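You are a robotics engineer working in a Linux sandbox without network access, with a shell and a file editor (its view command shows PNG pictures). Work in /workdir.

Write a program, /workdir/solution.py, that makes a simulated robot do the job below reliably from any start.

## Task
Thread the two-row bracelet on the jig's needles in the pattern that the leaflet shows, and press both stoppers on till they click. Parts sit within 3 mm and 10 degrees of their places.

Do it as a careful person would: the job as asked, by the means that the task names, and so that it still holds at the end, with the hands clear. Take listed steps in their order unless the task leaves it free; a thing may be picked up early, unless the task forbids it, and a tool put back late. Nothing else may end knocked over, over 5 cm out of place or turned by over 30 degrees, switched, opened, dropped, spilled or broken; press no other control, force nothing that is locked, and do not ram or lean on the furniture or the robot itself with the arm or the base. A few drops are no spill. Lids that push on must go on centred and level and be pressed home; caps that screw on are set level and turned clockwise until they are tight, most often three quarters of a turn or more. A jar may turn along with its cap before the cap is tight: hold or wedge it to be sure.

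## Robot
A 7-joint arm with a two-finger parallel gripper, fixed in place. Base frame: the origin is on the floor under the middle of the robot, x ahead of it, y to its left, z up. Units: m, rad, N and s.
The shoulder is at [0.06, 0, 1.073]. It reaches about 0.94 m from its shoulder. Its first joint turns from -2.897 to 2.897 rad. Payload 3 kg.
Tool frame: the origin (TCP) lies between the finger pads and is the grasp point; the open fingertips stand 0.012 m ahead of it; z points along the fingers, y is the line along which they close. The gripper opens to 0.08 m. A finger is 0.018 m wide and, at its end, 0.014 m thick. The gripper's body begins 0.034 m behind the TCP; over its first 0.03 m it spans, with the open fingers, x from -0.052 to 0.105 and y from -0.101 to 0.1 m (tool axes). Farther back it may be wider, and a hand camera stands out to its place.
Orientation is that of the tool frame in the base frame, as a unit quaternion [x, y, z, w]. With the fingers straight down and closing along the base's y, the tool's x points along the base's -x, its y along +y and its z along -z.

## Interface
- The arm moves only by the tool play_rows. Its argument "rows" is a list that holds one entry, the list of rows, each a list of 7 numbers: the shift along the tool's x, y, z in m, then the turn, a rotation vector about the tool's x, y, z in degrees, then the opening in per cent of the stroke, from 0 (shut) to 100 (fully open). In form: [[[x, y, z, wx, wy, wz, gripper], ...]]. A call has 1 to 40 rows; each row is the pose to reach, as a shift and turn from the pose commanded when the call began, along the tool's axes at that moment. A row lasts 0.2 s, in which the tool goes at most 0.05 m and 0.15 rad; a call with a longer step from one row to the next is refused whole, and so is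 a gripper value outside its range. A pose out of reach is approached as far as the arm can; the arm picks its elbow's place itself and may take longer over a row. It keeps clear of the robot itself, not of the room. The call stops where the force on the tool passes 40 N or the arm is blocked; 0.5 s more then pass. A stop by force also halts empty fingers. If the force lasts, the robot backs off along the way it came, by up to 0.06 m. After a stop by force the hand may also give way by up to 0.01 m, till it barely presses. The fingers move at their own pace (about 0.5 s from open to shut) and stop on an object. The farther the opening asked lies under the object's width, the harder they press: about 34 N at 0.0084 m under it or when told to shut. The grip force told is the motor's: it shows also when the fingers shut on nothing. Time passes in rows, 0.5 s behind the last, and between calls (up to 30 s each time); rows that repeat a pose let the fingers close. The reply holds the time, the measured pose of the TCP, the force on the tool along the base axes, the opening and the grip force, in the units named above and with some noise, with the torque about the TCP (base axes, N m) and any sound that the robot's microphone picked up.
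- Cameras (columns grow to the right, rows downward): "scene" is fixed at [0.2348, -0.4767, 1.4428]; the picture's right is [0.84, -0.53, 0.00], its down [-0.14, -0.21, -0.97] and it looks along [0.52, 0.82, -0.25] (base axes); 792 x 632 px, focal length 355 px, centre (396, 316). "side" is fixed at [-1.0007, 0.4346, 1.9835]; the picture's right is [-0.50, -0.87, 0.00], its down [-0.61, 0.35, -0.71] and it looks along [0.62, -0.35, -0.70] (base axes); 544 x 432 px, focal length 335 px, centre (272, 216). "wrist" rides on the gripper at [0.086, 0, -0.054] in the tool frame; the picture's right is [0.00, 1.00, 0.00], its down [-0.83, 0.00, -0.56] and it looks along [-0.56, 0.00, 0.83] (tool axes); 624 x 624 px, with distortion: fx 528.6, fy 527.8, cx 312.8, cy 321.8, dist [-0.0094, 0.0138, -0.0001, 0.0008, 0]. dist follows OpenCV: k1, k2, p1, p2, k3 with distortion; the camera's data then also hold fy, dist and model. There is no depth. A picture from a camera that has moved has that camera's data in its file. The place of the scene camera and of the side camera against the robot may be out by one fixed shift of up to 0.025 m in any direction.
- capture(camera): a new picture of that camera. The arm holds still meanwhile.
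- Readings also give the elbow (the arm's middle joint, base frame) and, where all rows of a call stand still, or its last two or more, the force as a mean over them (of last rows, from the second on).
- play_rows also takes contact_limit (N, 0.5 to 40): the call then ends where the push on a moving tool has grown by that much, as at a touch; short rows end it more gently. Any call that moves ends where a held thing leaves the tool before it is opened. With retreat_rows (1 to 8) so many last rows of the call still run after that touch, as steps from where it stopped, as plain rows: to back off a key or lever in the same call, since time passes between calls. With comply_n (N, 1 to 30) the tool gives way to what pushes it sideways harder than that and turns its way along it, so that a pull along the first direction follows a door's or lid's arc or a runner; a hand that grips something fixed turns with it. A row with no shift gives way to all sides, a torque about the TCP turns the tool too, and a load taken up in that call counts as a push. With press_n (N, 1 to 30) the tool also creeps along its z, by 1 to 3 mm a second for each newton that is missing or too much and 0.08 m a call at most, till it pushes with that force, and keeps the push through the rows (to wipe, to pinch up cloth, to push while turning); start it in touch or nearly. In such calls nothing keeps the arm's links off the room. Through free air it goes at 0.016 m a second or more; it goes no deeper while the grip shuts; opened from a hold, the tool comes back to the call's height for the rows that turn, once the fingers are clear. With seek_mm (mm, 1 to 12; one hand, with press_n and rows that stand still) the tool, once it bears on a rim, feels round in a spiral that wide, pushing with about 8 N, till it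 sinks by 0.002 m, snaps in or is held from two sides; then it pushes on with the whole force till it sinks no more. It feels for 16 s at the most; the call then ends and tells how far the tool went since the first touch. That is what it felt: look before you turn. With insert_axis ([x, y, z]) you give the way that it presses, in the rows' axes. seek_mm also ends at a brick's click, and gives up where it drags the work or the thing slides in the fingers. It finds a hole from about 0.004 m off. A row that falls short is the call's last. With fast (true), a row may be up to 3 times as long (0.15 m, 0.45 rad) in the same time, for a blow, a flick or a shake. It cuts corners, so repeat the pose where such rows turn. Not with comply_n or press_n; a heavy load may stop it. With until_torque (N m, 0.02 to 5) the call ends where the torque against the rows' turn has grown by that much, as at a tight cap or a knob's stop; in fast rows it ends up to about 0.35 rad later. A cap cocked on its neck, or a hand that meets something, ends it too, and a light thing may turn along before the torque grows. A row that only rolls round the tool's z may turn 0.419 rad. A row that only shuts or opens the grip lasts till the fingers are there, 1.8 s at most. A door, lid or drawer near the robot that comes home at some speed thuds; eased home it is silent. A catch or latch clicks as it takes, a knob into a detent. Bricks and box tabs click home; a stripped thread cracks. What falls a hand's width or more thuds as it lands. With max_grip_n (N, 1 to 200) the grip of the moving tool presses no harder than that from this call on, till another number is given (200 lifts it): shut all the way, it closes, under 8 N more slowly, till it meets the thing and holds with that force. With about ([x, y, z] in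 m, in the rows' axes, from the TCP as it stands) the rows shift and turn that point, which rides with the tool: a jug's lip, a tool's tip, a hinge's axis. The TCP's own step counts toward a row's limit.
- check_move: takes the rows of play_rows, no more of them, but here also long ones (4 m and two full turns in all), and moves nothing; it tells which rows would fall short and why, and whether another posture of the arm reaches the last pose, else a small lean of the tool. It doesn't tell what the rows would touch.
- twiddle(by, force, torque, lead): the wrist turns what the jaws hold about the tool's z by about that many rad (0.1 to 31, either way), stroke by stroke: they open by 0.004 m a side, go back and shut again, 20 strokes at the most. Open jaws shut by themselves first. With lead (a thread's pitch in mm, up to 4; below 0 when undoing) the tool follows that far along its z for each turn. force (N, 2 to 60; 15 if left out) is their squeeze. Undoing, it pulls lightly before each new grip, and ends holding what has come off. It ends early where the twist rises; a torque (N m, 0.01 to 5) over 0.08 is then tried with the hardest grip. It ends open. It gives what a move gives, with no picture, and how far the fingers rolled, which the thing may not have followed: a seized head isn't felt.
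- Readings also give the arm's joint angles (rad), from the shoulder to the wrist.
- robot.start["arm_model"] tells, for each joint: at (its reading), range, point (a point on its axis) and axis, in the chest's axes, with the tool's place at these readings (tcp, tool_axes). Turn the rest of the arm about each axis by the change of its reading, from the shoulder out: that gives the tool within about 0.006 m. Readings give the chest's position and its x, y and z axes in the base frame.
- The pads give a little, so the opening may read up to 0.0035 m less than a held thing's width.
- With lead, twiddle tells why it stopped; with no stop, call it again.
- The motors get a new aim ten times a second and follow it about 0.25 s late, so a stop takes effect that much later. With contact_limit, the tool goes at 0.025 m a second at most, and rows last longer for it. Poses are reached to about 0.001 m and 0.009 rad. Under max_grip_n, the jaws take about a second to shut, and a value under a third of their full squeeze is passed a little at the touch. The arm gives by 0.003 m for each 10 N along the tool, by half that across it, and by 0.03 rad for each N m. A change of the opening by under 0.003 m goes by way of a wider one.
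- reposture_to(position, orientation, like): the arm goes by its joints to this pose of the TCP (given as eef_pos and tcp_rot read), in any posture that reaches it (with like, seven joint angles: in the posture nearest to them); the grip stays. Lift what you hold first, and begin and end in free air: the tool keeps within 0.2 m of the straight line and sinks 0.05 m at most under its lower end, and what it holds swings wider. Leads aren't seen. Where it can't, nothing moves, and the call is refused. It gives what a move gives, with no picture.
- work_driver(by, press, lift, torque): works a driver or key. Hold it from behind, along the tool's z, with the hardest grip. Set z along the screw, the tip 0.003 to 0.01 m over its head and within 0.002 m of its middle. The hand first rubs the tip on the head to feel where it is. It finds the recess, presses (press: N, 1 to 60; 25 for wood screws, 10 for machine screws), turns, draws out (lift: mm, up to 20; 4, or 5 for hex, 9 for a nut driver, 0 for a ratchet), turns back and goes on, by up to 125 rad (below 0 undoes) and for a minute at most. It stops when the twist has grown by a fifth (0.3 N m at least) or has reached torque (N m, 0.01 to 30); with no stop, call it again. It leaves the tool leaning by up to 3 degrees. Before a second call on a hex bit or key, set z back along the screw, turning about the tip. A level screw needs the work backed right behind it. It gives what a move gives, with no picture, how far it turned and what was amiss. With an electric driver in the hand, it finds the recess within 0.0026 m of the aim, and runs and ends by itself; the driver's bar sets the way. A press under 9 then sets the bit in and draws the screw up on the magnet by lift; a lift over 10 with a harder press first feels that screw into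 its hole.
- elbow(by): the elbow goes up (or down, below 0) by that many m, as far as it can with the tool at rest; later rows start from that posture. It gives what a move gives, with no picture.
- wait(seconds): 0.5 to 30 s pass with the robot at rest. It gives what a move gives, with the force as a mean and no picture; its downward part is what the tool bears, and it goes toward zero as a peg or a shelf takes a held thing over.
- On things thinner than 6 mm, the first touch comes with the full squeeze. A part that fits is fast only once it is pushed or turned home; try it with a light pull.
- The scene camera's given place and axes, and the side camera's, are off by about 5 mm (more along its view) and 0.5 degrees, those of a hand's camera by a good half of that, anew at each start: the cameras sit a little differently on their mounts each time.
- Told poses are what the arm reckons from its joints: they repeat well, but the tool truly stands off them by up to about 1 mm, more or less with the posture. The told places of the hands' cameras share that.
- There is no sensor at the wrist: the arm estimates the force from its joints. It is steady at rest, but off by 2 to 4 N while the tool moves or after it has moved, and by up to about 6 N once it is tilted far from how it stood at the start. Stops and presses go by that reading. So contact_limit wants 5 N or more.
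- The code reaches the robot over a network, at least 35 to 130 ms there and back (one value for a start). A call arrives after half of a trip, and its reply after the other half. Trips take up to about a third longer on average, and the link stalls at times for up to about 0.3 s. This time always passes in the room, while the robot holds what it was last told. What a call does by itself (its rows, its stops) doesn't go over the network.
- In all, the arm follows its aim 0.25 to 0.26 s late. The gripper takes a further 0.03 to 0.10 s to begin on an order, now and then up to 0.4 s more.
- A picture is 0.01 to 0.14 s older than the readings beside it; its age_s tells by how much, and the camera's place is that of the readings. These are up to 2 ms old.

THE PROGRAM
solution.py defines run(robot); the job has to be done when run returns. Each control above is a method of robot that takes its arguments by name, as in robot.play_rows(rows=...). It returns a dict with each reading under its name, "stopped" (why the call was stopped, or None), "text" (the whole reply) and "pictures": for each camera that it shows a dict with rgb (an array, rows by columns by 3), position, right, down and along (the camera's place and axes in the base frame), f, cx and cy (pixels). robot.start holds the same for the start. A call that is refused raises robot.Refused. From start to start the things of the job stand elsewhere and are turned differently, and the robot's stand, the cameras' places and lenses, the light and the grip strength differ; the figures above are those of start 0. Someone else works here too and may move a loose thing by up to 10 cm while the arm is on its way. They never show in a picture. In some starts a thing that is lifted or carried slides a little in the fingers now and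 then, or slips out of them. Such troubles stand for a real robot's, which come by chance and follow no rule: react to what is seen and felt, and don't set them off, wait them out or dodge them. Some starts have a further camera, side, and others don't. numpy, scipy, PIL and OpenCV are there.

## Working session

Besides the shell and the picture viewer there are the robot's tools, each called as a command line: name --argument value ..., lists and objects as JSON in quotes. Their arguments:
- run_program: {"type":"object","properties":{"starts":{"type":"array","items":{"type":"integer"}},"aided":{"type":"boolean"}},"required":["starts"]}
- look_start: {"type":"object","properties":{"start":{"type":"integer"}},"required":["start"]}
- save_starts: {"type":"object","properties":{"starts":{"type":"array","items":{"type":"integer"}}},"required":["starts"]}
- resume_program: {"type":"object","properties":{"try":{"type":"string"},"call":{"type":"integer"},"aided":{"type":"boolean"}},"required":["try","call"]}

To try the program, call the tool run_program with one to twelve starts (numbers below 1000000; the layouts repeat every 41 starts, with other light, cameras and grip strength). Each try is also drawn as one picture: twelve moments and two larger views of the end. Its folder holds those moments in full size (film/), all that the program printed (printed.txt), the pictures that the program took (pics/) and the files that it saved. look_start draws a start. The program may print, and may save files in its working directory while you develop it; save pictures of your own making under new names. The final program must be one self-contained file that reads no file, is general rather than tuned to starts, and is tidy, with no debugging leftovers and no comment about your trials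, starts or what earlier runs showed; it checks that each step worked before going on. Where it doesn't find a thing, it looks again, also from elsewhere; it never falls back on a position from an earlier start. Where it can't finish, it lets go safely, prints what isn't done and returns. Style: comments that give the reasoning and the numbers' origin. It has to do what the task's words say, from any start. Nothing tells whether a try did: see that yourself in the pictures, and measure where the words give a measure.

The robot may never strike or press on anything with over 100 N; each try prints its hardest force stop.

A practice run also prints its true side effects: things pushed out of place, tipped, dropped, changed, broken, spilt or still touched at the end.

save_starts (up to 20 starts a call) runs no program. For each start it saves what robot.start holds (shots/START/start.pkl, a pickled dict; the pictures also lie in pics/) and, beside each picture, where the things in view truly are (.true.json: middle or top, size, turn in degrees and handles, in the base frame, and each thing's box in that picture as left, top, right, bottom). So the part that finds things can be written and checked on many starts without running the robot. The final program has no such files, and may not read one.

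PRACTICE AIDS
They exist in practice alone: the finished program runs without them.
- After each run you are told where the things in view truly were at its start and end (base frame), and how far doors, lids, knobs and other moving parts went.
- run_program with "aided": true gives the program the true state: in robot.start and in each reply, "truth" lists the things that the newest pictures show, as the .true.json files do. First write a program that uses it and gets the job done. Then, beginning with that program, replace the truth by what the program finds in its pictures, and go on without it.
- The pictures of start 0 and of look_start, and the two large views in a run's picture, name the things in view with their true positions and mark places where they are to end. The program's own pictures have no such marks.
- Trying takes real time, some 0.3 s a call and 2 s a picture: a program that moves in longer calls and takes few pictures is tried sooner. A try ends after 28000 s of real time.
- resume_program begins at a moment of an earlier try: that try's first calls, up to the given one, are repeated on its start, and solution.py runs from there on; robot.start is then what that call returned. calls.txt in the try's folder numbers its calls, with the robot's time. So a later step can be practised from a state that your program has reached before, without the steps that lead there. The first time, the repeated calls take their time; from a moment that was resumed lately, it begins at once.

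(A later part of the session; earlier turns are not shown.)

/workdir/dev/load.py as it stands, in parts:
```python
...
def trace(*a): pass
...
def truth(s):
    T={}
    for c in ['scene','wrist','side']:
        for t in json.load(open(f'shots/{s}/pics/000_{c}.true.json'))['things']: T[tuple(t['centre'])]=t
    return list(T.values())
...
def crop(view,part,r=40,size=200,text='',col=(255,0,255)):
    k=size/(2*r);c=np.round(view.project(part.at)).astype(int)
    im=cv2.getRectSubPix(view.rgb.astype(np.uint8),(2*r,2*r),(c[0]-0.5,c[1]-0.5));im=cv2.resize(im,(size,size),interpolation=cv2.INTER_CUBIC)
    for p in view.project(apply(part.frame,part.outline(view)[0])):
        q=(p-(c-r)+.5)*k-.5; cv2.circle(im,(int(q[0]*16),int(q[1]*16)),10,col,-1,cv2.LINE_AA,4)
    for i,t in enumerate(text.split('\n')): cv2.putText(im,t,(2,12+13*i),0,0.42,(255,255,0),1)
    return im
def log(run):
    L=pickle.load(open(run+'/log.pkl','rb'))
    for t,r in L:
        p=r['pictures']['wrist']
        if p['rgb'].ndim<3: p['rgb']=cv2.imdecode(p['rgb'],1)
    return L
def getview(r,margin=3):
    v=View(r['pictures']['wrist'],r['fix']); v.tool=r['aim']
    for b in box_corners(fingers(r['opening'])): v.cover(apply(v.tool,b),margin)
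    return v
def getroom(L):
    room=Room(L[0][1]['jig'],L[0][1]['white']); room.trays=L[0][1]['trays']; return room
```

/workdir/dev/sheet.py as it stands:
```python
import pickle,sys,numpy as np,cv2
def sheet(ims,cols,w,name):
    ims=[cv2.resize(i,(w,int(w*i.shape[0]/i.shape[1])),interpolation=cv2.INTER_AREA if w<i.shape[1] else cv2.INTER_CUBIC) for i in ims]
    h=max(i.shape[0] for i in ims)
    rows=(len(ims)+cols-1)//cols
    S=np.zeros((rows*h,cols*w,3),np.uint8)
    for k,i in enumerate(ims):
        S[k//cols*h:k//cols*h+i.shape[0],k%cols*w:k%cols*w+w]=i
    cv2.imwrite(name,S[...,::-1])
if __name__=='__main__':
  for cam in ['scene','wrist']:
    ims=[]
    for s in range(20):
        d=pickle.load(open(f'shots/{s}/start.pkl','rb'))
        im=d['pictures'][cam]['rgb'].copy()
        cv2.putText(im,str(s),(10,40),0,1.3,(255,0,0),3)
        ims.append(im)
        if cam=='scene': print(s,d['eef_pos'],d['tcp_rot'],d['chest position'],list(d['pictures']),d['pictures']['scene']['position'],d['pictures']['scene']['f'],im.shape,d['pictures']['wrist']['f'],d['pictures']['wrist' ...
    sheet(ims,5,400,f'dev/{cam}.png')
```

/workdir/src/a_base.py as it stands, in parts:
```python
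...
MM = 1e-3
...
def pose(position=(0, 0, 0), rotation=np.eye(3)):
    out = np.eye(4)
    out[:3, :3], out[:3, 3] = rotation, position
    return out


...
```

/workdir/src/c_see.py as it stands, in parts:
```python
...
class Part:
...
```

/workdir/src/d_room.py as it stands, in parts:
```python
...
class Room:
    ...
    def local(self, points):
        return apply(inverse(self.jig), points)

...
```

```bash
cd /workdir && cat src/h_job.py dev/devhead.py dev/load.py dev/show.py dev/sum.sh dev/mk.sh; ls runs dev
```

```text
class Unfinished(Exception):
    pass


class Job:
    def __init__(self, robot):
        self.robot, self.arm = robot, Arm(robot)
        self.room, self.surveys = None, 0

    @property
    def yaw(self):
        return heading(self.room.jig[:3, 0])

    def over_jig(self, yaw, pitch=0, back=0.0, height=TRAVEL):
        return pose(apply(self.room.jig, UP * height) + back * hand(self.yaw + yaw)[:, 0], hand(self.yaw + yaw, pitch))

    def sight(self, point, rotation, distance, row):
        ray = rotation @ self.arm.mount[:3, :3] @ [0, row, 1] / np.hypot(row, 1)
        return pose(apply(self.room.jig, point) - distance * ray - rotation @ self.arm.mount[:3, 3], rotation)

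    def travel(self, target, **options):
        def lifted(frame):
            return raised(frame, max(0, self.room.jig[2, 3] + TRAVEL - frame[2, 3]))

        def inward(frame):
            way = (self.room.jig[:3, 3] - frame[:3, 3]) * [1, 1, 0]
            return pose(frame[:3, 3] + way * min(1, 0.1 / max(np.linalg.norm(way), MM)), frame[:3, :3])

        start, end = lifted(self.arm.aim), lifted(target)
        direct = np.array(between(start, end, 0.02))
        ends_gap = self.room.hand_wall_gap(np.array([start, end])).min()
        cramped = self.room.hand_wall_gap(direct).min() < min(0.03, ends_gap - 2 * MM) or reach_margin(direct).min() < 2 * MM
        return self.arm.move(start, *([inward(start), inward(end)] if cramped else []), end, target, **options)

    def find_jig(self):
        arm = self.arm
        for radius, pitch in ((0.45, 8), (0.40, 0), (0.5, 16)):
            for azimuth in (15, 50, -25, -50, 0, 35, 70):
                sweep = np.linspace(heading(arm.aim[:3, 3]), azimuth, 5)[1:]
                arm.move(*[pose(turn("z", a) @ [radius, 0, 1.17], hand(a, pitch)) for a in sweep])
                jig = spot_jig(arm.look(f"search{azimuth}"), TABLE_GUESS)
                if jig is None:
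                    continue
                self.room = Room(jig)
                arm.move(self.sight([0, 0, 0], hand(self.yaw, 20), 0.4, -0.1))
                if np.isfinite(mark_pixels(arm.look("confirm"), jig)[:, 0]).sum() >= 4:
                    return
        raise Unfinished("the jig was not found")

    def calibrate(self):
        sightings, mat = [], []
        ring = apply(self.room.jig, rectangle(PLATE + 40 * MM, 0, 4 * MM))
        for stand in ((0, 20, 0, 0.36), (0,), (-60,), (55,), (170,), (125,), (90, -20, 0.08), (90, 25, -0.07, 0.225), (90,)):
            self.travel(self.over_jig(*stand))
            view = self.arm.look(f"cal{stand}")
            sightings.append((view, mark_pixels(view, self.room.jig)))
            mat.append(view.sample(view.project(ring)[None])[0][view.free(view.project(ring)) > 0])
        jig, self.arm.fix, miss = fit_jig(sightings, self.room.jig, True)
        trace("jig", jig[:3, 3], heading(jig[:3, 0]), miss, [int(np.isfinite(m[:, 0]).sum()) for _, m in sightings])  # DEV
        if miss > 1.5:
            raise Unfinished("the jig's marks do not agree between the views")
        self.room = Room(jig, np.median(np.concatenate(mat), 0))

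    def read_pattern(self):
        for pitch, distance in ((-15, 0.45), (-22, 0.47), (-8, 0.45)):
            self.travel(self.sight([0.26, 0, 0.12], hand(self.yaw, pitch), distance, -0.12))
            steps = read_leaflet(self.arm.look("leaf"), self.room.jig)
            if steps is not None:
                return steps
        raise Unfinished("the leaflet could not be read")

    def survey(self):
        room, views = self.room, []
        x, shift = ((-0.015, 0), (0.03, 0.07), (-0.06, -0.07))[self.surveys % 3]
        self.surveys += 1
        self.arm.jaw = STROKE
        for y in np.linspace(-0.38, 0.38, 5) + shift:
            stands = [self.sight([x, y, 0], hand(self.yaw, pitch), 0.39, -0.1) for pitch in (24, 16, 8, 0, -8, -16)]
            fit = (reach_margin(np.array(stands)) > 0.01) & (room.hand_wall_gap(np.array(stands)) > 0.02)
            if fit.any():
                self.travel(stands[fit.argmax()])
                views.append(self.arm.look(f"sur{y:.2f}"))
        trays = find_trays(views, room.jig, room.white)
        room.trays = trays if len(trays) >= len(room.trays) else room.trays
        for view in views:
            update_parts(view, room)

    def approach(self, grasp):
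        arm, room, part = self.arm, self.room, grasp.part
        arm.jaw = grasp.jaw
        for height in (70 * MM, 20 * MM):
            move = self.travel if height > 50 * MM else arm.move
            if not move(raised(grasp.frame, height)):
                return None
            update_parts(arm.look(f"{part.kind}_look{height / MM:.0f}", 3), room, part)
            trace("seen", part in room.parts, room.local(part.at) * 1e3, round(part.support, 2), round(part.bore, 2))  # DEV
            grasp = plan_grasp(room, part, grasp) if part in room.parts else None
            if grasp is None:
                return None
            trace("plan", grasp.info)  # DEV
            arm.jaw = grasp.jaw
        return grasp

    def pick(self, grasp):
        arm, part = self.arm, grasp.part
        if not arm.move(raised(grasp.frame, 18 * MM)):
            return None
        if not arm.move(grasp.frame, stride=6 * MM, contact_limit=8):
            if arm.aim[2, 3] - grasp.frame[2, 3] > 2.5 * MM:
                return None
            arm.move(raised(arm.aim, 0.7 * MM))
        if not -3.5 * MM < arm.grip(0) - grasp.width < 1.5 * MM:
            arm.grip(grasp.jaw)
            return None
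        self.room.parts.remove(part)
        view = arm.look(f"{part.kind}_shut", 0)
        level = np.c_[np.cross(view.tool[:3, 1], UP), view.tool[:3, 1], UP]
        part = Part(part.kind, part.frame.copy())
        part.at[:] -= level[:, 1] * (level[:, 1] @ (part.at - view.tool[:3, 3]))
        if part.kind in BARS and grasp.width < 30 * MM:
            part.frame[:3, :3] = turn("z", wrap(heading(level[:, 0]) - heading(part.frame[:3, 0]), 180)) @ part.frame[:3, :3]
        before = part.at.copy()  # DEV
        settle(view, part, [1.2 * MM, 0.3 * MM, 0, 0, 0, 0.08 * (grasp.width > 30 * MM)], level)
        part.frame = inverse(view.tool) @ part.frame
        LOG[-1][1]["held"] = part.frame.copy()  # DEV
        trace("shut", part.at * 1e3, "moved", (apply(view.tool, part.at) - before) @ level * 1e3, round(part.support, 2), round(part.bore, 2))  # DEV
        return part

    def still_held(self, held):
        if self.arm.reply["opening"] < 4 * MM:
            return None
        view = self.arm.look(f"{held.kind}_above", 0)
        LOG[-1][1]["held"] = held.frame.copy()  # DEV
        fits = []
        for spread in ([0.5 * MM, 0.3 * MM, 0, 0, 0, 0], [2 * MM, 0.3 * MM, 2 * MM, 0, 0.1, 0]):
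            part = settle(view, Part(held.kind, view.tool @ held.frame), spread, view.tool[:3, :3])
            part.frame = inverse(view.tool) @ part.frame
            fits.append(part)
        trace("above", *[f"{(p.at - held.at) * 1e3} {Rotation.from_matrix(p.frame[:3, :3] @ held.frame[:3, :3].T).as_rotvec(degrees=True)[1]:.1f} {p.support:.2f} {p.bore:.2f} |" for p in fits])  # DEV
        same, moved = fits
        if abs(same.at[0] - held.at[0]) < 0.9 * MM and same.support + same.bore > moved.support + moved.bore - 0.25:
            return held
        trace("SLID")  # DEV
        return moved

    def fetch(self, kind):
        for _ in range(6):
            plans = [plan_grasp(self.room, part) for part in self.room.parts if part.kind == kind]
            if not any(plans):
                self.survey()
                continue
            first = min(filter(None, plans), key=lambda plan: plan.cost)
            trace("FETCH", kind, self.room.local(first.part.at) * 1e3, first.info)  # DEV
            grasp = self.approach(first)
            held = grasp and self.pick(grasp)
            if held:
                return held
            first.part.failures += 1
        raise Unfinished(f"no {kind} could be picked up")

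    def thread(self, held, y):
        arm, room = self.arm, self.room
        depth = min(THREAD_DEPTH, NEEDLE_TIP - room.stack - 2.5 * MM)
        self.travel(raised(threading_pose(room, held, y), 8 * MM))
        for shift in np.array([0, 0, 1.3, -1.3, 2.6, -2.6, 4, -4]) * MM:
            held = self.still_held(held)
            if held is None:
                return
            level = threading_pose(room, held, y)
            level[:3, 3] += shift * np.cross(level[:3, 1], UP)
            arm.move(raised(level, 3 * MM))
            if arm.move(raised(level, -depth), stride=4 * MM, contact_limit=8) or level[2, 3] - arm.aim[2, 3] > 6 * MM:
                break
            trace("MISS", shift * 1e3, round((level[2, 3] - arm.aim[2, 3]) * 1e3, 1))  # DEV
            arm.move(raised(level, 8 * MM))
        else:
            raise Unfinished("DEV no entry")
        if held.kind == "stopper":
            self.press(level)
        aim = arm.aim  # DEV
        arm.look(f"{held.kind}_in")  # DEV
        arm.aim = aim  # DEV
        arm.grip(arm.reply["opening"] + 10 * MM)

    def press(self, level):
        arm = self.arm
        for depth in NEEDLE_TIP - self.room.stack + np.arange(-1, 9) * MM:
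            arm.play([raised(level, -depth)])
            if "snap" in str(arm.reply.get("heard")) or arm.reply["ft_force"][2] > 28:
                break
        clicked = "snap" in str(arm.reply.get("heard"))
        arm.play([raised(arm.aim, arm.measured()[2, 3] - arm.aim[2, 3])])
        trace("CLICK" if clicked else "NOCLICK")  # DEV
        return clicked

    def in_place(self, kind, y):
        room = self.room
        self.arm.jaw = max(self.arm.jaw, 30 * MM)
        self.arm.move(raised(self.arm.aim, max(0, room.jig[2, 3] + TRAVEL - self.arm.aim[2, 3])))
        self.arm.jaw = STROKE
        for yaw, pitch in ((0, -15), (30, 0), (-30, -5)):
            distance = 0.16 + 0.8 * (STACK_TOP - room.stack)
            self.travel(self.sight([0, 0, room.stack], hand(self.yaw + yaw, pitch), distance, -0.1))
            view = self.arm.look(f"{kind}_front")
            part = Part(kind, room.jig @ pose([0, y, room.stack + SIZE.get(kind, BEAD_SIZE)[2] / 2], turn("z", 90)))
            LOG[-1][1]["part"] = part.frame.copy()  # DEV
            height, part.holes = part.at[2], []
            settle(view, part, [0, 0.5 * MM, 1.2 * MM, 0, 0, 0], room.jig[:3, :3])
            gap = colour_gap(tint(shade(view, part), room.white), COLOURS[kind])
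            trace("placed", kind, round((part.at[2] - height) * 1e3, 1), round(part.support, 2), round(gap, 2))  # DEV
            if part.support > 0.4 and gap < 0.45 and abs(part.at[2] - height) < 3 * MM:
                return True
        return False

    def build(self):
        self.find_jig()
        self.calibrate()
        steps = self.read_pattern()
        self.survey()
        LOG[0][1].update(jig=self.room.jig, white=self.room.white, trays=self.room.trays)  # DEV
        for left, right in steps:
            for kind, y in [(left, 0.0)] if left in BARS else [(left, PITCH / 2), (right, -PITCH / 2)]:
                for _ in range(5):
                    self.thread(self.fetch(kind), y)
                    if self.in_place(kind, y):
                        break
                    trace("NOT PLACED")  # DEV
                    self.survey()
                else:
                    raise Unfinished(f"a {kind} would not go on")
            self.room.stack += SIZE.get(left, BEAD_SIZE)[2]


def run(robot):
    job = Job(robot)
    try:
        job.build()
        print("The bracelet is threaded and both stoppers have clicked.")
    except Unfinished as reason:
        print("Not done:", reason)
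    finally:  # DEV
        dump()  # DEV
import pickle, sys, time
LOG = []
TRACE = open("trace.txt", "w", buffering=1)
np.set_printoptions(precision=2, suppress=True, linewidth=200)
def trace(*a): print(*a, file=TRACE)
def dump():
    out = []
    for tag, r in LOG:
        r = dict(r); p = dict(r["pictures"]["wrist"]); p["rgb"] = cv2.imencode(".jpg", np.asarray(p["rgb"]), [cv2.IMWRITE_JPEG_QUALITY, 97, cv2.IMWRITE_JPEG_SAMPLING_FACTOR, cv2.IMWRITE_JPEG_SAMPLING_FACTOR_444])[1]
        r["pictures"] = {"wrist": p}; out.append((tag, r))
    pickle.dump(out, open("log.pkl", "wb"))
import glob,sys,pickle,json,time,re
sys.path.insert(0,'dev')
from sheet import sheet
def trace(*a): pass
for f in sorted(glob.glob('src/*.py')): exec(compile(open(f).read(),f,'exec'))
np.set_printoptions(precision=2,suppress=True,linewidth=180)
def truth(s):
    T={}
    for c in ['scene','wrist','side']:
        for t in json.load(open(f'shots/{s}/pics/000_{c}.true.json'))['things']: T[tuple(t['centre'])]=t
    return list(T.values())
def draw(im,view,part,k=1,col=(255,0,255)):
    for p in view.project(apply(part.frame,part.outline(view)[0])): cv2.circle(im,(int((p[0]+.5)*k*16-8),int((p[1]+.5)*k*16-8)),12,col,-1,cv2.LINE_AA,4)
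def crop(view,part,r=40,size=200,text='',col=(255,0,255)):
    k=size/(2*r);c=np.round(view.project(part.at)).astype(int)
    im=cv2.getRectSubPix(view.rgb.astype(np.uint8),(2*r,2*r),(c[0]-0.5,c[1]-0.5));im=cv2.resize(im,(size,size),interpolation=cv2.INTER_CUBIC)
    for p in view.project(apply(part.frame,part.outline(view)[0])):
        q=(p-(c-r)+.5)*k-.5; cv2.circle(im,(int(q[0]*16),int(q[1]*16)),10,col,-1,cv2.LINE_AA,4)
    for i,t in enumerate(text.split('\n')): cv2.putText(im,t,(2,12+13*i),0,0.42,(255,255,0),1)
    return im
def log(run):
    L=pickle.load(open(run+'/log.pkl','rb'))
    for t,r in L:
        p=r['pictures']['wrist']
        if p['rgb'].ndim<3: p['rgb']=cv2.imdecode(p['rgb'],1)
    return L
def getview(r,margin=3):
    v=View(r['pictures']['wrist'],r['fix']); v.tool=r['aim']
    for b in box_corners(fingers(r['opening'])): v.cover(apply(v.tool,b),margin)
    return v
def getroom(L):
    room=Room(L[0][1]['jig'],L[0][1]['white']); room.trays=L[0][1]['trays']; return room
exec(open('dev/load.py').read())
L=log(sys.argv[1]); ims=[]
for i,(tag,r) in enumerate(L):
    sel=sys.argv[2]
    if re.fullmatch(r'[\d,-]+',sel):
        if not any(int(s.split('-')[0])<=i<=int(s.split('-')[-1]) for s in sel.split(',')): continue
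    elif not re.search(sel,tag): continue
    im=r['pictures']['wrist']['rgb'].copy()
    if len(sys.argv)>5: x0,y0,x1,y1=map(int,sys.argv[5].split(',')); im=im[y0:y1,x0:x1].copy()
    cv2.putText(im,f'{i} {tag}',(5,22),0,0.7*im.shape[1]/624+0.15,(255,0,0),1+(im.shape[1]>400)); ims.append(im)
sheet(ims,int(sys.argv[3]),int(sys.argv[4]),'dev/a.png')
cd /workdir
for d in "$@"; do echo "== $d  $(grep -c '^shut' $d/trace.txt) picks"; awk '
/^FETCH/{f=$0; shown=0}
function hdr(){ if(!shown){print substr(f,1,150); shown=1} }
/^above/{ab=$0}
/^  look/{lk=$2}
/^SLID/{hdr(); print "   SLID #" lk, ab}
/^(MISS|NOT|NOCLICK|seen False|SET|SHIFT|BLOCK|RE)/{hdr(); print "   #" lk, $0}
/^  play/ && !/None$/ && !/changed by as much/{hdr(); print "   #" lk, substr($0,1,220)}
/^placed/ && ($4<0.5 || $5>0.38 || $3>2 || $3<-2){hdr(); print "   #" lk, $0}
' $d/trace.txt; done
cd /workdir; cat src/a_base.py dev/devhead.py src/[b-z]_*.py > solution.py; python -m py_compile solution.py
dev:
a.png
a.py
b.png
cols.pkl
det.pkl
devhead.py
exp1.py
exp2.py
geo.py
lib0.py
load.py
mk.sh
mos.py
plans.py
rooms.pkl
scene.png
sheet.py
show.py
sum.sh
t.py
t2.py
wrist.png

runs:
002_start1
004_start1
005_start1
006_start1
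007_start0
007_start2
007_start5
007_start9
008_start0
009_start11
009_start13
009_start15
009_start16
009_start19
009_start23
009_start3
009_start4
009_start7
009_start8
010_start4
011_start11
011_start2
011_start4
011_start9
012_start11
012_start13
012_start15
012_start2
012_start7
012_start9
```

```bash
cd /workdir && sh dev/sum.sh runs/012_*; ls runs/012_start13; cat runs/012_start13/printed.txt | head -40
```

```text
== runs/012_start11  20 picks
FETCH cream [ 96.36 231.57   7.43] yaw=-70 pitch=0 skew=0 w=17 aside=0.0 lift=0 slack=6.0 gap=5.3 body=36 reach=78 cost=0.3
   SLID #98 above [ 0.84 -0.11  0.  ] 0.0 0.63 0.72 | [ 3.37 -0.06 -2.18] -1.1 0.74 0.91 |
FETCH stopper [ -34.11 -208.1    11.  ] yaw=0 pitch=0 skew=0 w=14 aside=0.0 lift=0 slack=6.0 gap=31.2 body=42 reach=107 cost=0.0
   #128 MISS 0.0 1.6
   #129 MISS 0.0 1.4
   #130 MISS 1.3000000000000003 1.5
   #131 MISS -1.3000000000000003 1.7
FETCH stopper [  84.89 -444.06    7.  ] yaw=-135 pitch=-16 skew=0 w=14 aside=0.0 lift=0 slack=6.0 gap=22.0 body=24 reach=89 cost=2.1
   SLID #138 above [-2.21  0.29 -0.  ] -0.0 0.49 0.00 | [ 6.24 -0.41 -5.57] 5.9 0.66 0.00 |
   #138 MISS 0.0 -1.5
   #139 MISS 0.0 -1.4
   #140 MISS 1.3000000000000003 -0.6
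   #141 MISS -1.3000000000000003 -1.3
   #142 MISS 2.6000000000000005 -1.7
   #143 MISS -2.6000000000000005 -1.2
   #144 MISS 4.0 -3.6
   SLID #145 above [-2.03  0.09  0.  ] 0.0 0.53 0.00 | [ 0.66 -0.06 -1.6 ] -1.7 0.70 0.00 |
   #145 MISS -4.0 -1.8
== runs/012_start13  19 picks
FETCH spacer [-147.1   -18.62    4.  ] yaw=61 pitch=0 skew=0 w=12 aside=0.0 lift=0 slack=6.0 gap=55.0 body=29 reach=69 cost=0.3
   #55   play 1 [265.1 340.6 754.4] [ 0.2 -0.6 -0.5] [-0.2, -1.4, 0.6] 0.0115 220.3  stopped in row 1: the force on the tool passed its limit at 40 N (the readings are from after the stop); the commanded pose is now the measure
FETCH teal [112.67 418.28   7.43] yaw=-45 pitch=-16 skew=0 w=17 aside=0.0 lift=0 slack=6.0 gap=35.7 body=22 reach=6 cost=4.0
   SLID #119 above [ 1.19 -0.05  0.  ] -0.0 0.83 0.33 | [ 2.52 -0.04 -1.14] 2.9 0.87 0.00 |
FETCH stopper [  68.3 -327.    11. ] yaw=-80 pitch=0 skew=0 w=14 aside=-1.5 lift=0 slack=6.0 gap=4.6 body=42 reach=145 cost=0.5
   #131 MISS 0.0 2.6
   #132 MISS 0.0 2.4
   #133 MISS 1.3000000000000003 2.4
   #134 MISS -1.3000000000000003 2.5
   #135 MISS 2.6000000000000005 2.6
   #136 MISS -2.6000000000000005 2.5
   #137 MISS 4.0 2.6
   #138 MISS -4.0 2.5
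== runs/012_start15  17 picks
FETCH end [-139.98 -109.09    5.  ] yaw=12 pitch=0 skew=0 w=14 aside=0.0 lift=0 slack=6.0 gap=29.6 body=32 reach=64 cost=0.1
   SLID #20 above [1.76 0.03 0.  ] 0.0 0.50 0.32 | [-1.23 -0.07  3.17] 2.0 0.79 0.90 |
FETCH cream [-99.69  31.84   7.43] yaw=35 pitch=0 skew=0 w=17 aside=0.0 lift=0 slack=6.0 gap=16.6 body=26 reach=58 cost=0.2
   #42 seen False [-99.4   31.4    7.43] 0.57 0.94
FETCH teal [157.64 258.33   7.43] yaw=90 pitch=0 skew=0 w=17 aside=0.0 lift=0 slack=6.0 gap=957.7 body=24 reach=42 cost=0.5
   #68 seen False [156.84 258.57   7.43] 0.83 0.91
FETCH teal [-12.5   81.74   7.43] yaw=-165 pitch=-8 skew=0 w=17 aside=0.0 lift=0 slack=6.0 gap=5.4 body=15 reach=24 cost=2.7
   #80 placed teal -2.2 0.92 0.32
FETCH orange [-154.93  -30.76    7.43] yaw=0 pitch=0 skew=0 w=17 aside=0.0 lift=0 slack=6.0 gap=957.7 body=36 reach=18 cost=0.3
   #84   play 6 [504.  -81.1 929.7] [ 14.8 102.5  88.4] [-1.9, -2.0, -0.1] 0.0165 331.2  stopped in row 4: the force on the tool passed its limit at 40 N (the readings are from after the stop); the commanded pose is now the mea
   #86 placed orange -0.5 0.21 1.12
   #87 placed orange -0.2 0.28 1.51
   #88 placed orange 1.5 0.03 1.17
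   #88 NOT PLACED
FETCH orange [-169.09   55.79    7.43] yaw=80 pitch=-8 skew=0 w=17 aside=0.0 lift=0 slack=6.0 gap=955.4 body=35 reach=17 cost=1.4
   #111 placed orange -0.1 0.78 0.4
FETCH teal [157.34 258.53   7.43] yaw=90 pitch=0 skew=0 w=17 aside=0.0 lift=0 slack=6.0 gap=957.7 body=24 reach=42 cost=0.5
   #131 seen False [156.87 258.24   7.43] 0.8 0.91
FETCH teal [157.58 257.62   7.43] yaw=90 pitch=0 skew=0 w=17 aside=0.0 lift=0 slack=6.0 gap=957.7 body=23 reach=42 cost=0.5
   #138 seen False [156.78 258.21   7.43] 0.8 0.91
FETCH teal [157.46 257.74   7.43] yaw=90 pitch=0 skew=0 w=17 aside=0.0 lift=0 slack=6.0 gap=957.7 body=23 reach=42 cost=0.5
   #145 seen False [157.19 258.01   7.43] 0.8 0.91
== runs/012_start2  20 picks
FETCH end [  31.75 -197.84    9.  ] yaw=50 pitch=0 skew=0 w=14 aside=0.0 lift=0 slack=6.0 gap=11.3 body=40 reach=56 cost=0.3
   SLID #21 above [-1.08  0.2  -0.  ] 0.0 0.52 0.10 | [-0.99  0.08  2.87] -0.7 0.87 0.90 |
   #21 MISS 0.0 0.8
FETCH stopper [ -72.75 -317.37   11.  ] yaw=0 pitch=0 skew=0 w=14 aside=0.0 lift=0 slack=6.0 gap=7.2 body=42 reach=91 cost=0.0
   #130 MISS 0.0 1.4
   #131 MISS 0.0 1.4
FETCH stopper [ 116.97 -220.24    7.  ] yaw=-40 pitch=0 skew=0 w=14 aside=0.0 lift=0 slack=6.0 gap=16.6 body=28 reach=137 cost=0.2
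   #138 MISS 0.0 1.2
== runs/012_start7  17 picks
FETCH end [ 162.53 -255.43    5.  ] yaw=-48 pitch=0 skew=0 w=14 aside=0.0 lift=0 slack=6.0 gap=955.2 body=28 reach=39 cost=0.2
   #20 seen False [ 161.6  -255.15    5.  ] 0.84 0.93
FETCH orange [102.39 435.08   7.43] yaw=-45 pitch=-16 skew=0 w=17 aside=0.0 lift=0 slack=6.0 gap=39.7 body=18 reach=93 cost=2.3
   SLID #96 above [2.31 0.33 0.  ] 0.0 0.60 0.69 | [-0.55  0.41  2.63] 2.9 0.83 0.00 |
FETCH cream [-51.65  48.67   7.43] yaw=-90 pitch=-24 skew=0 w=17 aside=0.0 lift=0 slack=6.0 gap=3.0 body=13 reach=111 cost=5.3
   SLID #114 above [ 0.98  0.08 -0.  ] 0.0 0.67 0.00 | [-0.03 -0.02  0.4 ] 3.4 0.82 0.00 |
== runs/012_start9  19 picks
FETCH end [-88.03 -35.81   5.  ] yaw=-103 pitch=0 skew=0 w=14 aside=0.0 lift=0 slack=6.0 gap=30.7 body=18 reach=82 cost=1.2
   #124 MISS 0.0 0.2
calls.txt
film
film.png
log.pkl
pics
printed.txt
solution.py
trace.txt
Not done: DEV no entry
```

View /workdir/start0/pics/000_scene.png

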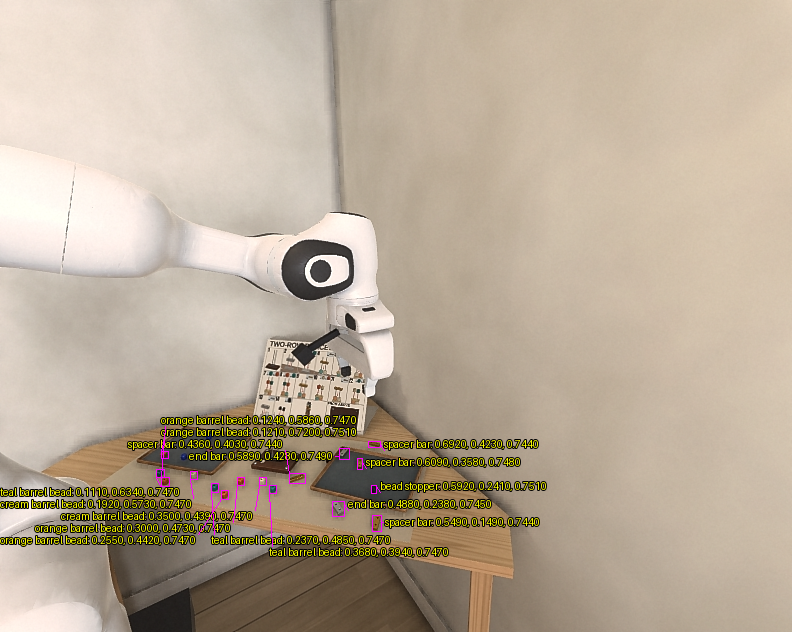

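```bash
cd /workdir && grep -n "FETCH stopper" -A60 runs/012_start13/trace.txt | cut -c1-210 | head -70
```

```text
529:FETCH stopper [  68.3 -327.    11. ] yaw=-80 pitch=0 skew=0 w=14 aside=-1.5 lift=0 slack=6.0 gap=4.6 body=42 reach=145 cost=0.5
530-  play 14 [633.  270.5 828.4] [ 1.1 -1.5 -1.4] [0.4, 0.3, 1.2] 0.0259 520.4  None
531-  play 3 [633.  270.5 828.4] [ 1.4 -1.1 -1. ] [0.1, 0.6, -1.0] 0.0259 521.6  None
532-  look 128 stopper_look70
533-seen True [  67.12 -326.26   11.  ] 0.87 0.0
534-plan yaw=-80 pitch=0 skew=0 w=14 aside=-1.5 lift=0 slack=6.0 gap=5.7 body=51 reach=145 cost=0.5
535-  play 2 [631.6 270.2 778.4] [-0.9 -0.2 -0.2] [0.5, -0.3, -0.1] 0.0259 523.4  None
536-  look 129 stopper_look20
537-seen True [  65.76 -326.43   11.  ] 0.93 0.0
538-plan yaw=-80 pitch=0 skew=0 w=14 aside=0.0 lift=0 slack=6.0 gap=5.5 body=51 reach=145 cost=0.4
539-  play 1 [631.6 270.4 776.4] [0.4 0.  0.4] [-0.7, 0.9, -0.5] 0.0259 524.9  None
540-  play 4 [631.6 270.4 758.4] [0.  0.2 0.2] [-0.4, 0.3, -0.7] 0.0259 526.3  None
541-  play 1 [631.6 270.4 758.4] [0.2 0.3 0.3] [-0.1, 0.5, -0.4] 0.0127 527.4  None
542-  look 130 stopper_shut
543-shut [-4.98  1.26  6.79] moved [4.93 1.26 0.  ] 0.54 0.0
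544-  play 18 [353.1 461.3 933.4] [ 0.7  0.7 -0.2] [0.4, -0.1, -0.7] 0.0127 531.9  None
545-  look 131 stopper_above
546-above [ 0.51 -1.71 -0.  ] 0.0 0.80 0.00 | [-0.84  0.14  1.01] -8.6 0.44 0.00 |
547-  play 1 [353.1 461.3 928.4] [ 0.  -0.7 -0.4] [-0.2, -1.0, 1.1] 0.0127 533.0  None
548-  play 3 [353.1 461.3 918. ] [ 0.1 -0.9 -4.8] [0.6, 0.9, 0.4] 0.0127 534.3  stopped in row 3: the force on the tool changed by as much as was asked; the commanded pose now lies on the row's line, as far alo
549-MISS 0.0 2.6
550-  play 1 [353.1 461.3 933.4] [ 0.1  0.2 -0. ] [0.0, 0.0, -0.3] 0.0127 535.2  None
551-  look 132 stopper_above
552-above [ 0.53 -1.63  0.  ] -0.0 0.81 0.00 | [ 3.94 -1.89 -2.37] -4.6 0.94 0.00 |
553-  play 1 [353.1 461.3 928.4] [ 0.3  0.3 -0.4] [-0.7, -1.8, 0.2] 0.0127 536.4  None
554-  play 3 [353.1 461.3 918. ] [ 0.3 -0.4 -5. ] [0.1, 0.0, 1.7] 0.0127 537.9  stopped in row 3: the force on the tool changed by as much as was asked; the commanded pose now lies on the row's line, as far alo
555-MISS 0.0 2.4
556-  play 1 [353.1 461.3 933.4] [-0.   0.8  0.6] [-1.0, 0.0, -0.3] 0.0127 538.7  None
557-  look 133 stopper_above
558-above [ 0.46 -1.63  0.  ] -0.0 0.81 0.00 | [ 4.8  -0.85 -3.47] 15.0 0.40 0.00 |
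559-  play 1 [352.2 462.2 928.4] [ 0.1  0.2 -0.9] [-0.7, -0.3, 0.8] 0.0127 539.8  None
560-  play 3 [352.2 462.2 918. ] [ 0.2 -0.  -5. ] [0.0, 0.1, 1.6] 0.0127 541.2  stopped in row 3: the force on the tool changed by as much as was asked; the commanded pose now lies on the row's line, as far alo
561-MISS 1.3000000000000003 2.4
562-  play 1 [352.2 462.2 933.4] [0.3 0.3 0.8] [0.7, 0.8, -0.5] 0.0127 542.0  None
563-  look 134 stopper_above
564-above [ 0.5  -1.63  0.  ] -0.0 0.79 0.00 | [-1.21  0.3   0.89] -10.4 0.43 0.00 |
565-  play 1 [354.  460.4 928.4] [ 0.3 -0.4 -1.2] [-0.3, 1.0, -0.8] 0.0127 543.0  None
566-  play 3 [354.  460.4 918. ] [ 0.4 -0.7 -4.9] [-0.3, -0.6, 0.2] 0.0127 544.6  stopped in row 3: the force on the tool changed by as much as was asked; the commanded pose now lies on the row's line, as far a
567-MISS -1.3000000000000003 2.5
568-  play 1 [354.  460.4 933.4] [-0.2  0.3  0.8] [-1.3, 0.0, 0.0] 0.0127 545.4  None
569-  look 135 stopper_above
570-above [ 0.48 -1.63 -0.  ] -0.0 0.81 0.00 | [ 4.31 -1.55 -2.95] 8.9 0.80 0.00 |
571-  play 1 [351.2 463.2 928.4] [ 0.4 -0.4 -1.2] [-1.2, 0.3, -0.2] 0.0127 546.5  None
572-  play 3 [351.2 463.2 918. ] [ 0.3 -0.3 -4.8] [0.2, 1.3, 0.7] 0.0127 547.8  stopped in row 3: the force on the tool changed by as much as was asked; the commanded pose now lies on the row's line, as far alo
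573-MISS 2.6000000000000005 2.6
574-  play 1 [351.2 463.2 933.4] [-0.1  0.9  0.5] [-0.4, 0.6, -0.4] 0.0127 548.6  None
575-  look 136 stopper_above
576-above [ 0.46 -1.63  0.  ] 0.0 0.80 0.00 | [ 3.41 -1.49 -2.26] 1.9 0.87 0.00 |
577-  play 1 [354.9 459.4 928.4] [ 0.5 -0.3 -0.4] [1.2, 1.4, -0.2] 0.0127 549.7  None
578-  play 3 [354.9 459.4 918. ] [ 0.2 -0.8 -4.9] [-0.1, -0.8, 1.5] 0.0127 551.1  stopped in row 3: the force on the tool changed by as much as was asked; the commanded pose now lies on the row's line, as far a
579-MISS -2.6000000000000005 2.5
580-  play 1 [354.9 459.4 933.4] [-0.   0.4  0.4] [-1.0, 0.5, -0.6] 0.0127 551.9  None
581-  look 137 stopper_above
582-above [ 0.34 -1.62  0.  ] 0.0 0.80 0.00 | [ 2.89 -1.06 -2.25] 10.3 0.47 0.00 |
583-  play 1 [350.3 464.1 928.4] [ 0.5 -1.1 -0.6] [0.3, -0.4, -1.2] 0.0127 552.9  None
584-  play 3 [350.3 464.1 918. ] [ 0.2 -0.4 -4.8] [0.3, 0.4, 0.7] 0.0127 554.3  stopped in row 3: the force on the tool changed by as much as was asked; the commanded pose now lies on the row's line, as far alo
585-MISS 4.0 2.6
586-  play 1 [350.3 464.1 933.4] [ 0.7 -0.2  0.5] [-0.9, 0.0, 0.1] 0.0127 555.1  None
587-  look 138 stopper_above
588-above [ 0.78 -1.61 -0.  ] -0.0 0.60 0.00 | [ 4.14 -1.37 -2.86] 5.9 0.80 0.00 |
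589-  play 1 [355.9 458.4 928.4] [ 0.5  0.6 -0.1] [0.7, 0.9, 0.7] 0.0127 556.1  None
```

```bash
cd /workdir && python dev/show.py runs/012_start13 128-133 3 400 162,200,462,500
```

```text
(no output)
```

View /workdir/dev/a.png

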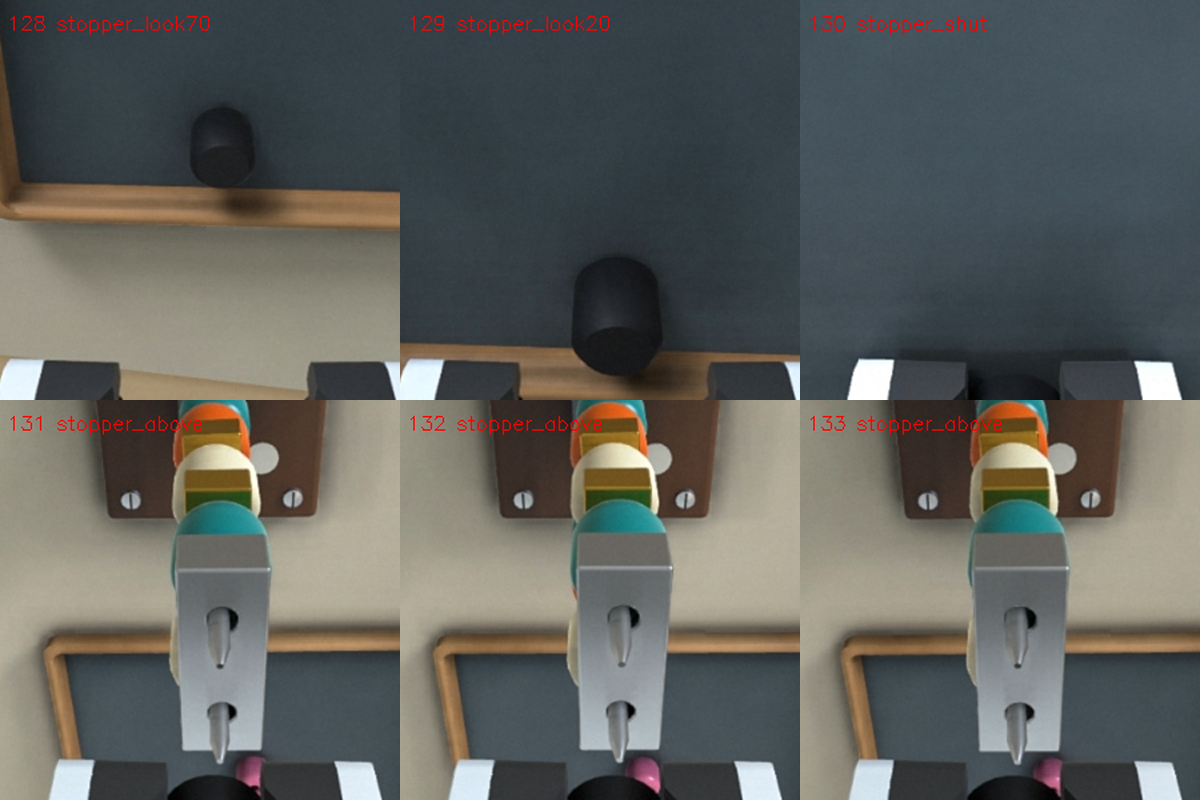

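```bash
cd /workdir && cat > dev/t.py <<'E'
exec(open('dev/load.py').read())
ims=[]
for run in ['012_start13','012_start11','012_start2','011_start4']:
    L=log('runs/'+run); n=0
    for i,(tag,r) in enumerate(L):
        if tag=='stopper_shut' or (tag=='stopper_above' and L[i-1][0]=='stopper_shut'):
            v=getview(r,0); p=Part('stopper',v.tool@r['held'])
            v.rgb=np.clip((v.rgb/255)**0.5*255,0,255)
            ims.append(crop(v,p,70,300,f'{run} {i} {tag}\n{r["held"][:3,3]*1e3}'))
sheet(ims,4,300,'dev/a.png')
E
python dev/t.py
```

```text
(no output)
```

View /workdir/dev/a.png

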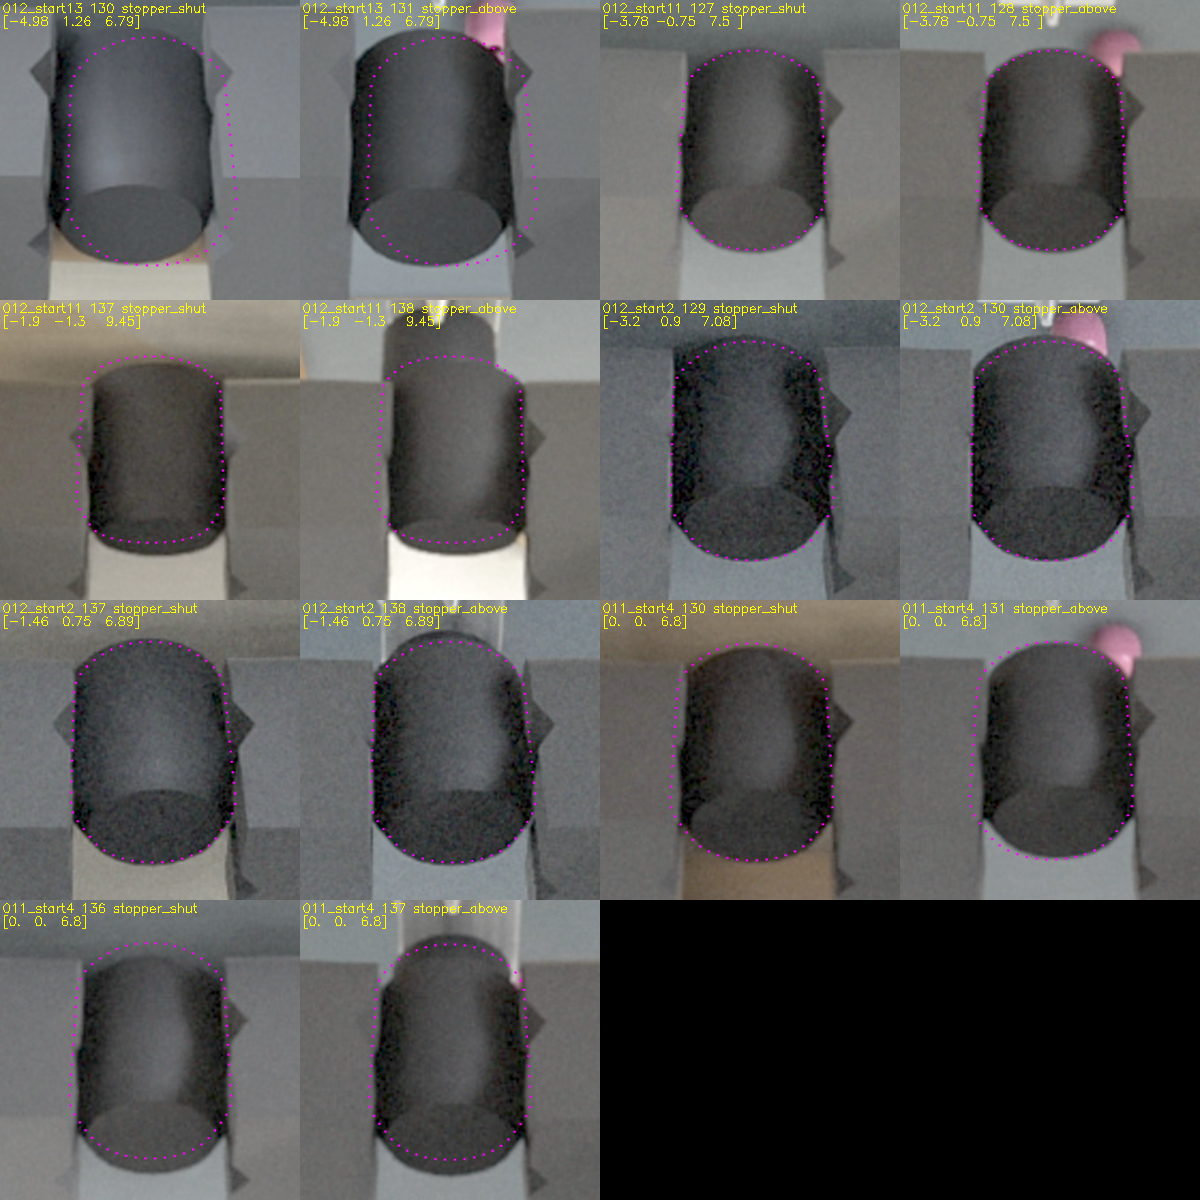

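```bash
cd /workdir && ls shots; cat > dev/t.py <<'E'
exec(open('dev/load.py').read())
ims=[]
for run in ['012_start13','012_start11','012_start2']:
    L=log('runs/'+run); room=getroom(L); s=int(run.split('start')[1])
    for t in truth(s):
        if 'stopper' in t['name']: print(run,'truth',room.local(t['centre'])*1e3,t.get('size'))
    lines=open(f'runs/{run}/trace.txt').read().split('\n')
    for k,l in enumerate(lines):
        m=re.match(r'  look (\d+) stopper_look',l)
        if m:
            i=int(m[1]); l2=[x for x in lines[k:k+6] if x.startswith('seen')][0]; print(i,l2)
            at=np.array(l2.split('[')[1].split(']')[0].split(),float)*MM
            v=getview(L[i][1],0); p=Part('stopper',room.jig@pose(at))
            v.rgb=np.clip((v.rgb/255)**0.5*255,0,255)
            ims.append(crop(v,p,60,300,f'{run} {i}'))
sheet(ims,4,300,'dev/a.png')
E
python dev/t.py
```

```text
0
1
10
11
12
13
14
15
16
17
18
19
2
20
21
22
23
24
25
26
27
3
4
5
6
7
8
9
012_start13 truth [  66.44 -326.26   10.41] [0.014, 0.014, 0.014]
012_start13 truth [ -92.79 -309.78   10.41] [0.014, 0.014, 0.014]
128 seen True [  67.12 -326.26   11.  ] 0.87 0.0
129 seen True [  65.76 -326.43   11.  ] 0.93 0.0
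125 seen True [ -35.27 -201.14   11.  ] 0.94 0.0
126 seen True [ -34.02 -201.32   11.  ] 0.96 0.0
135 seen True [  84.28 -443.91    7.  ] 0.98 0.0
136 seen True [  84.43 -443.81    7.  ] 0.98 0.0
127 seen True [ -72.81 -317.34   11.  ] 0.93 0.0
128 seen True [ -72.88 -317.29   11.  ] 0.95 0.0
135 seen True [ 117.27 -219.58    7.  ] 0.99 0.0
136 seen True [ 117.42 -219.55    7.  ] 0.99 0.0
```

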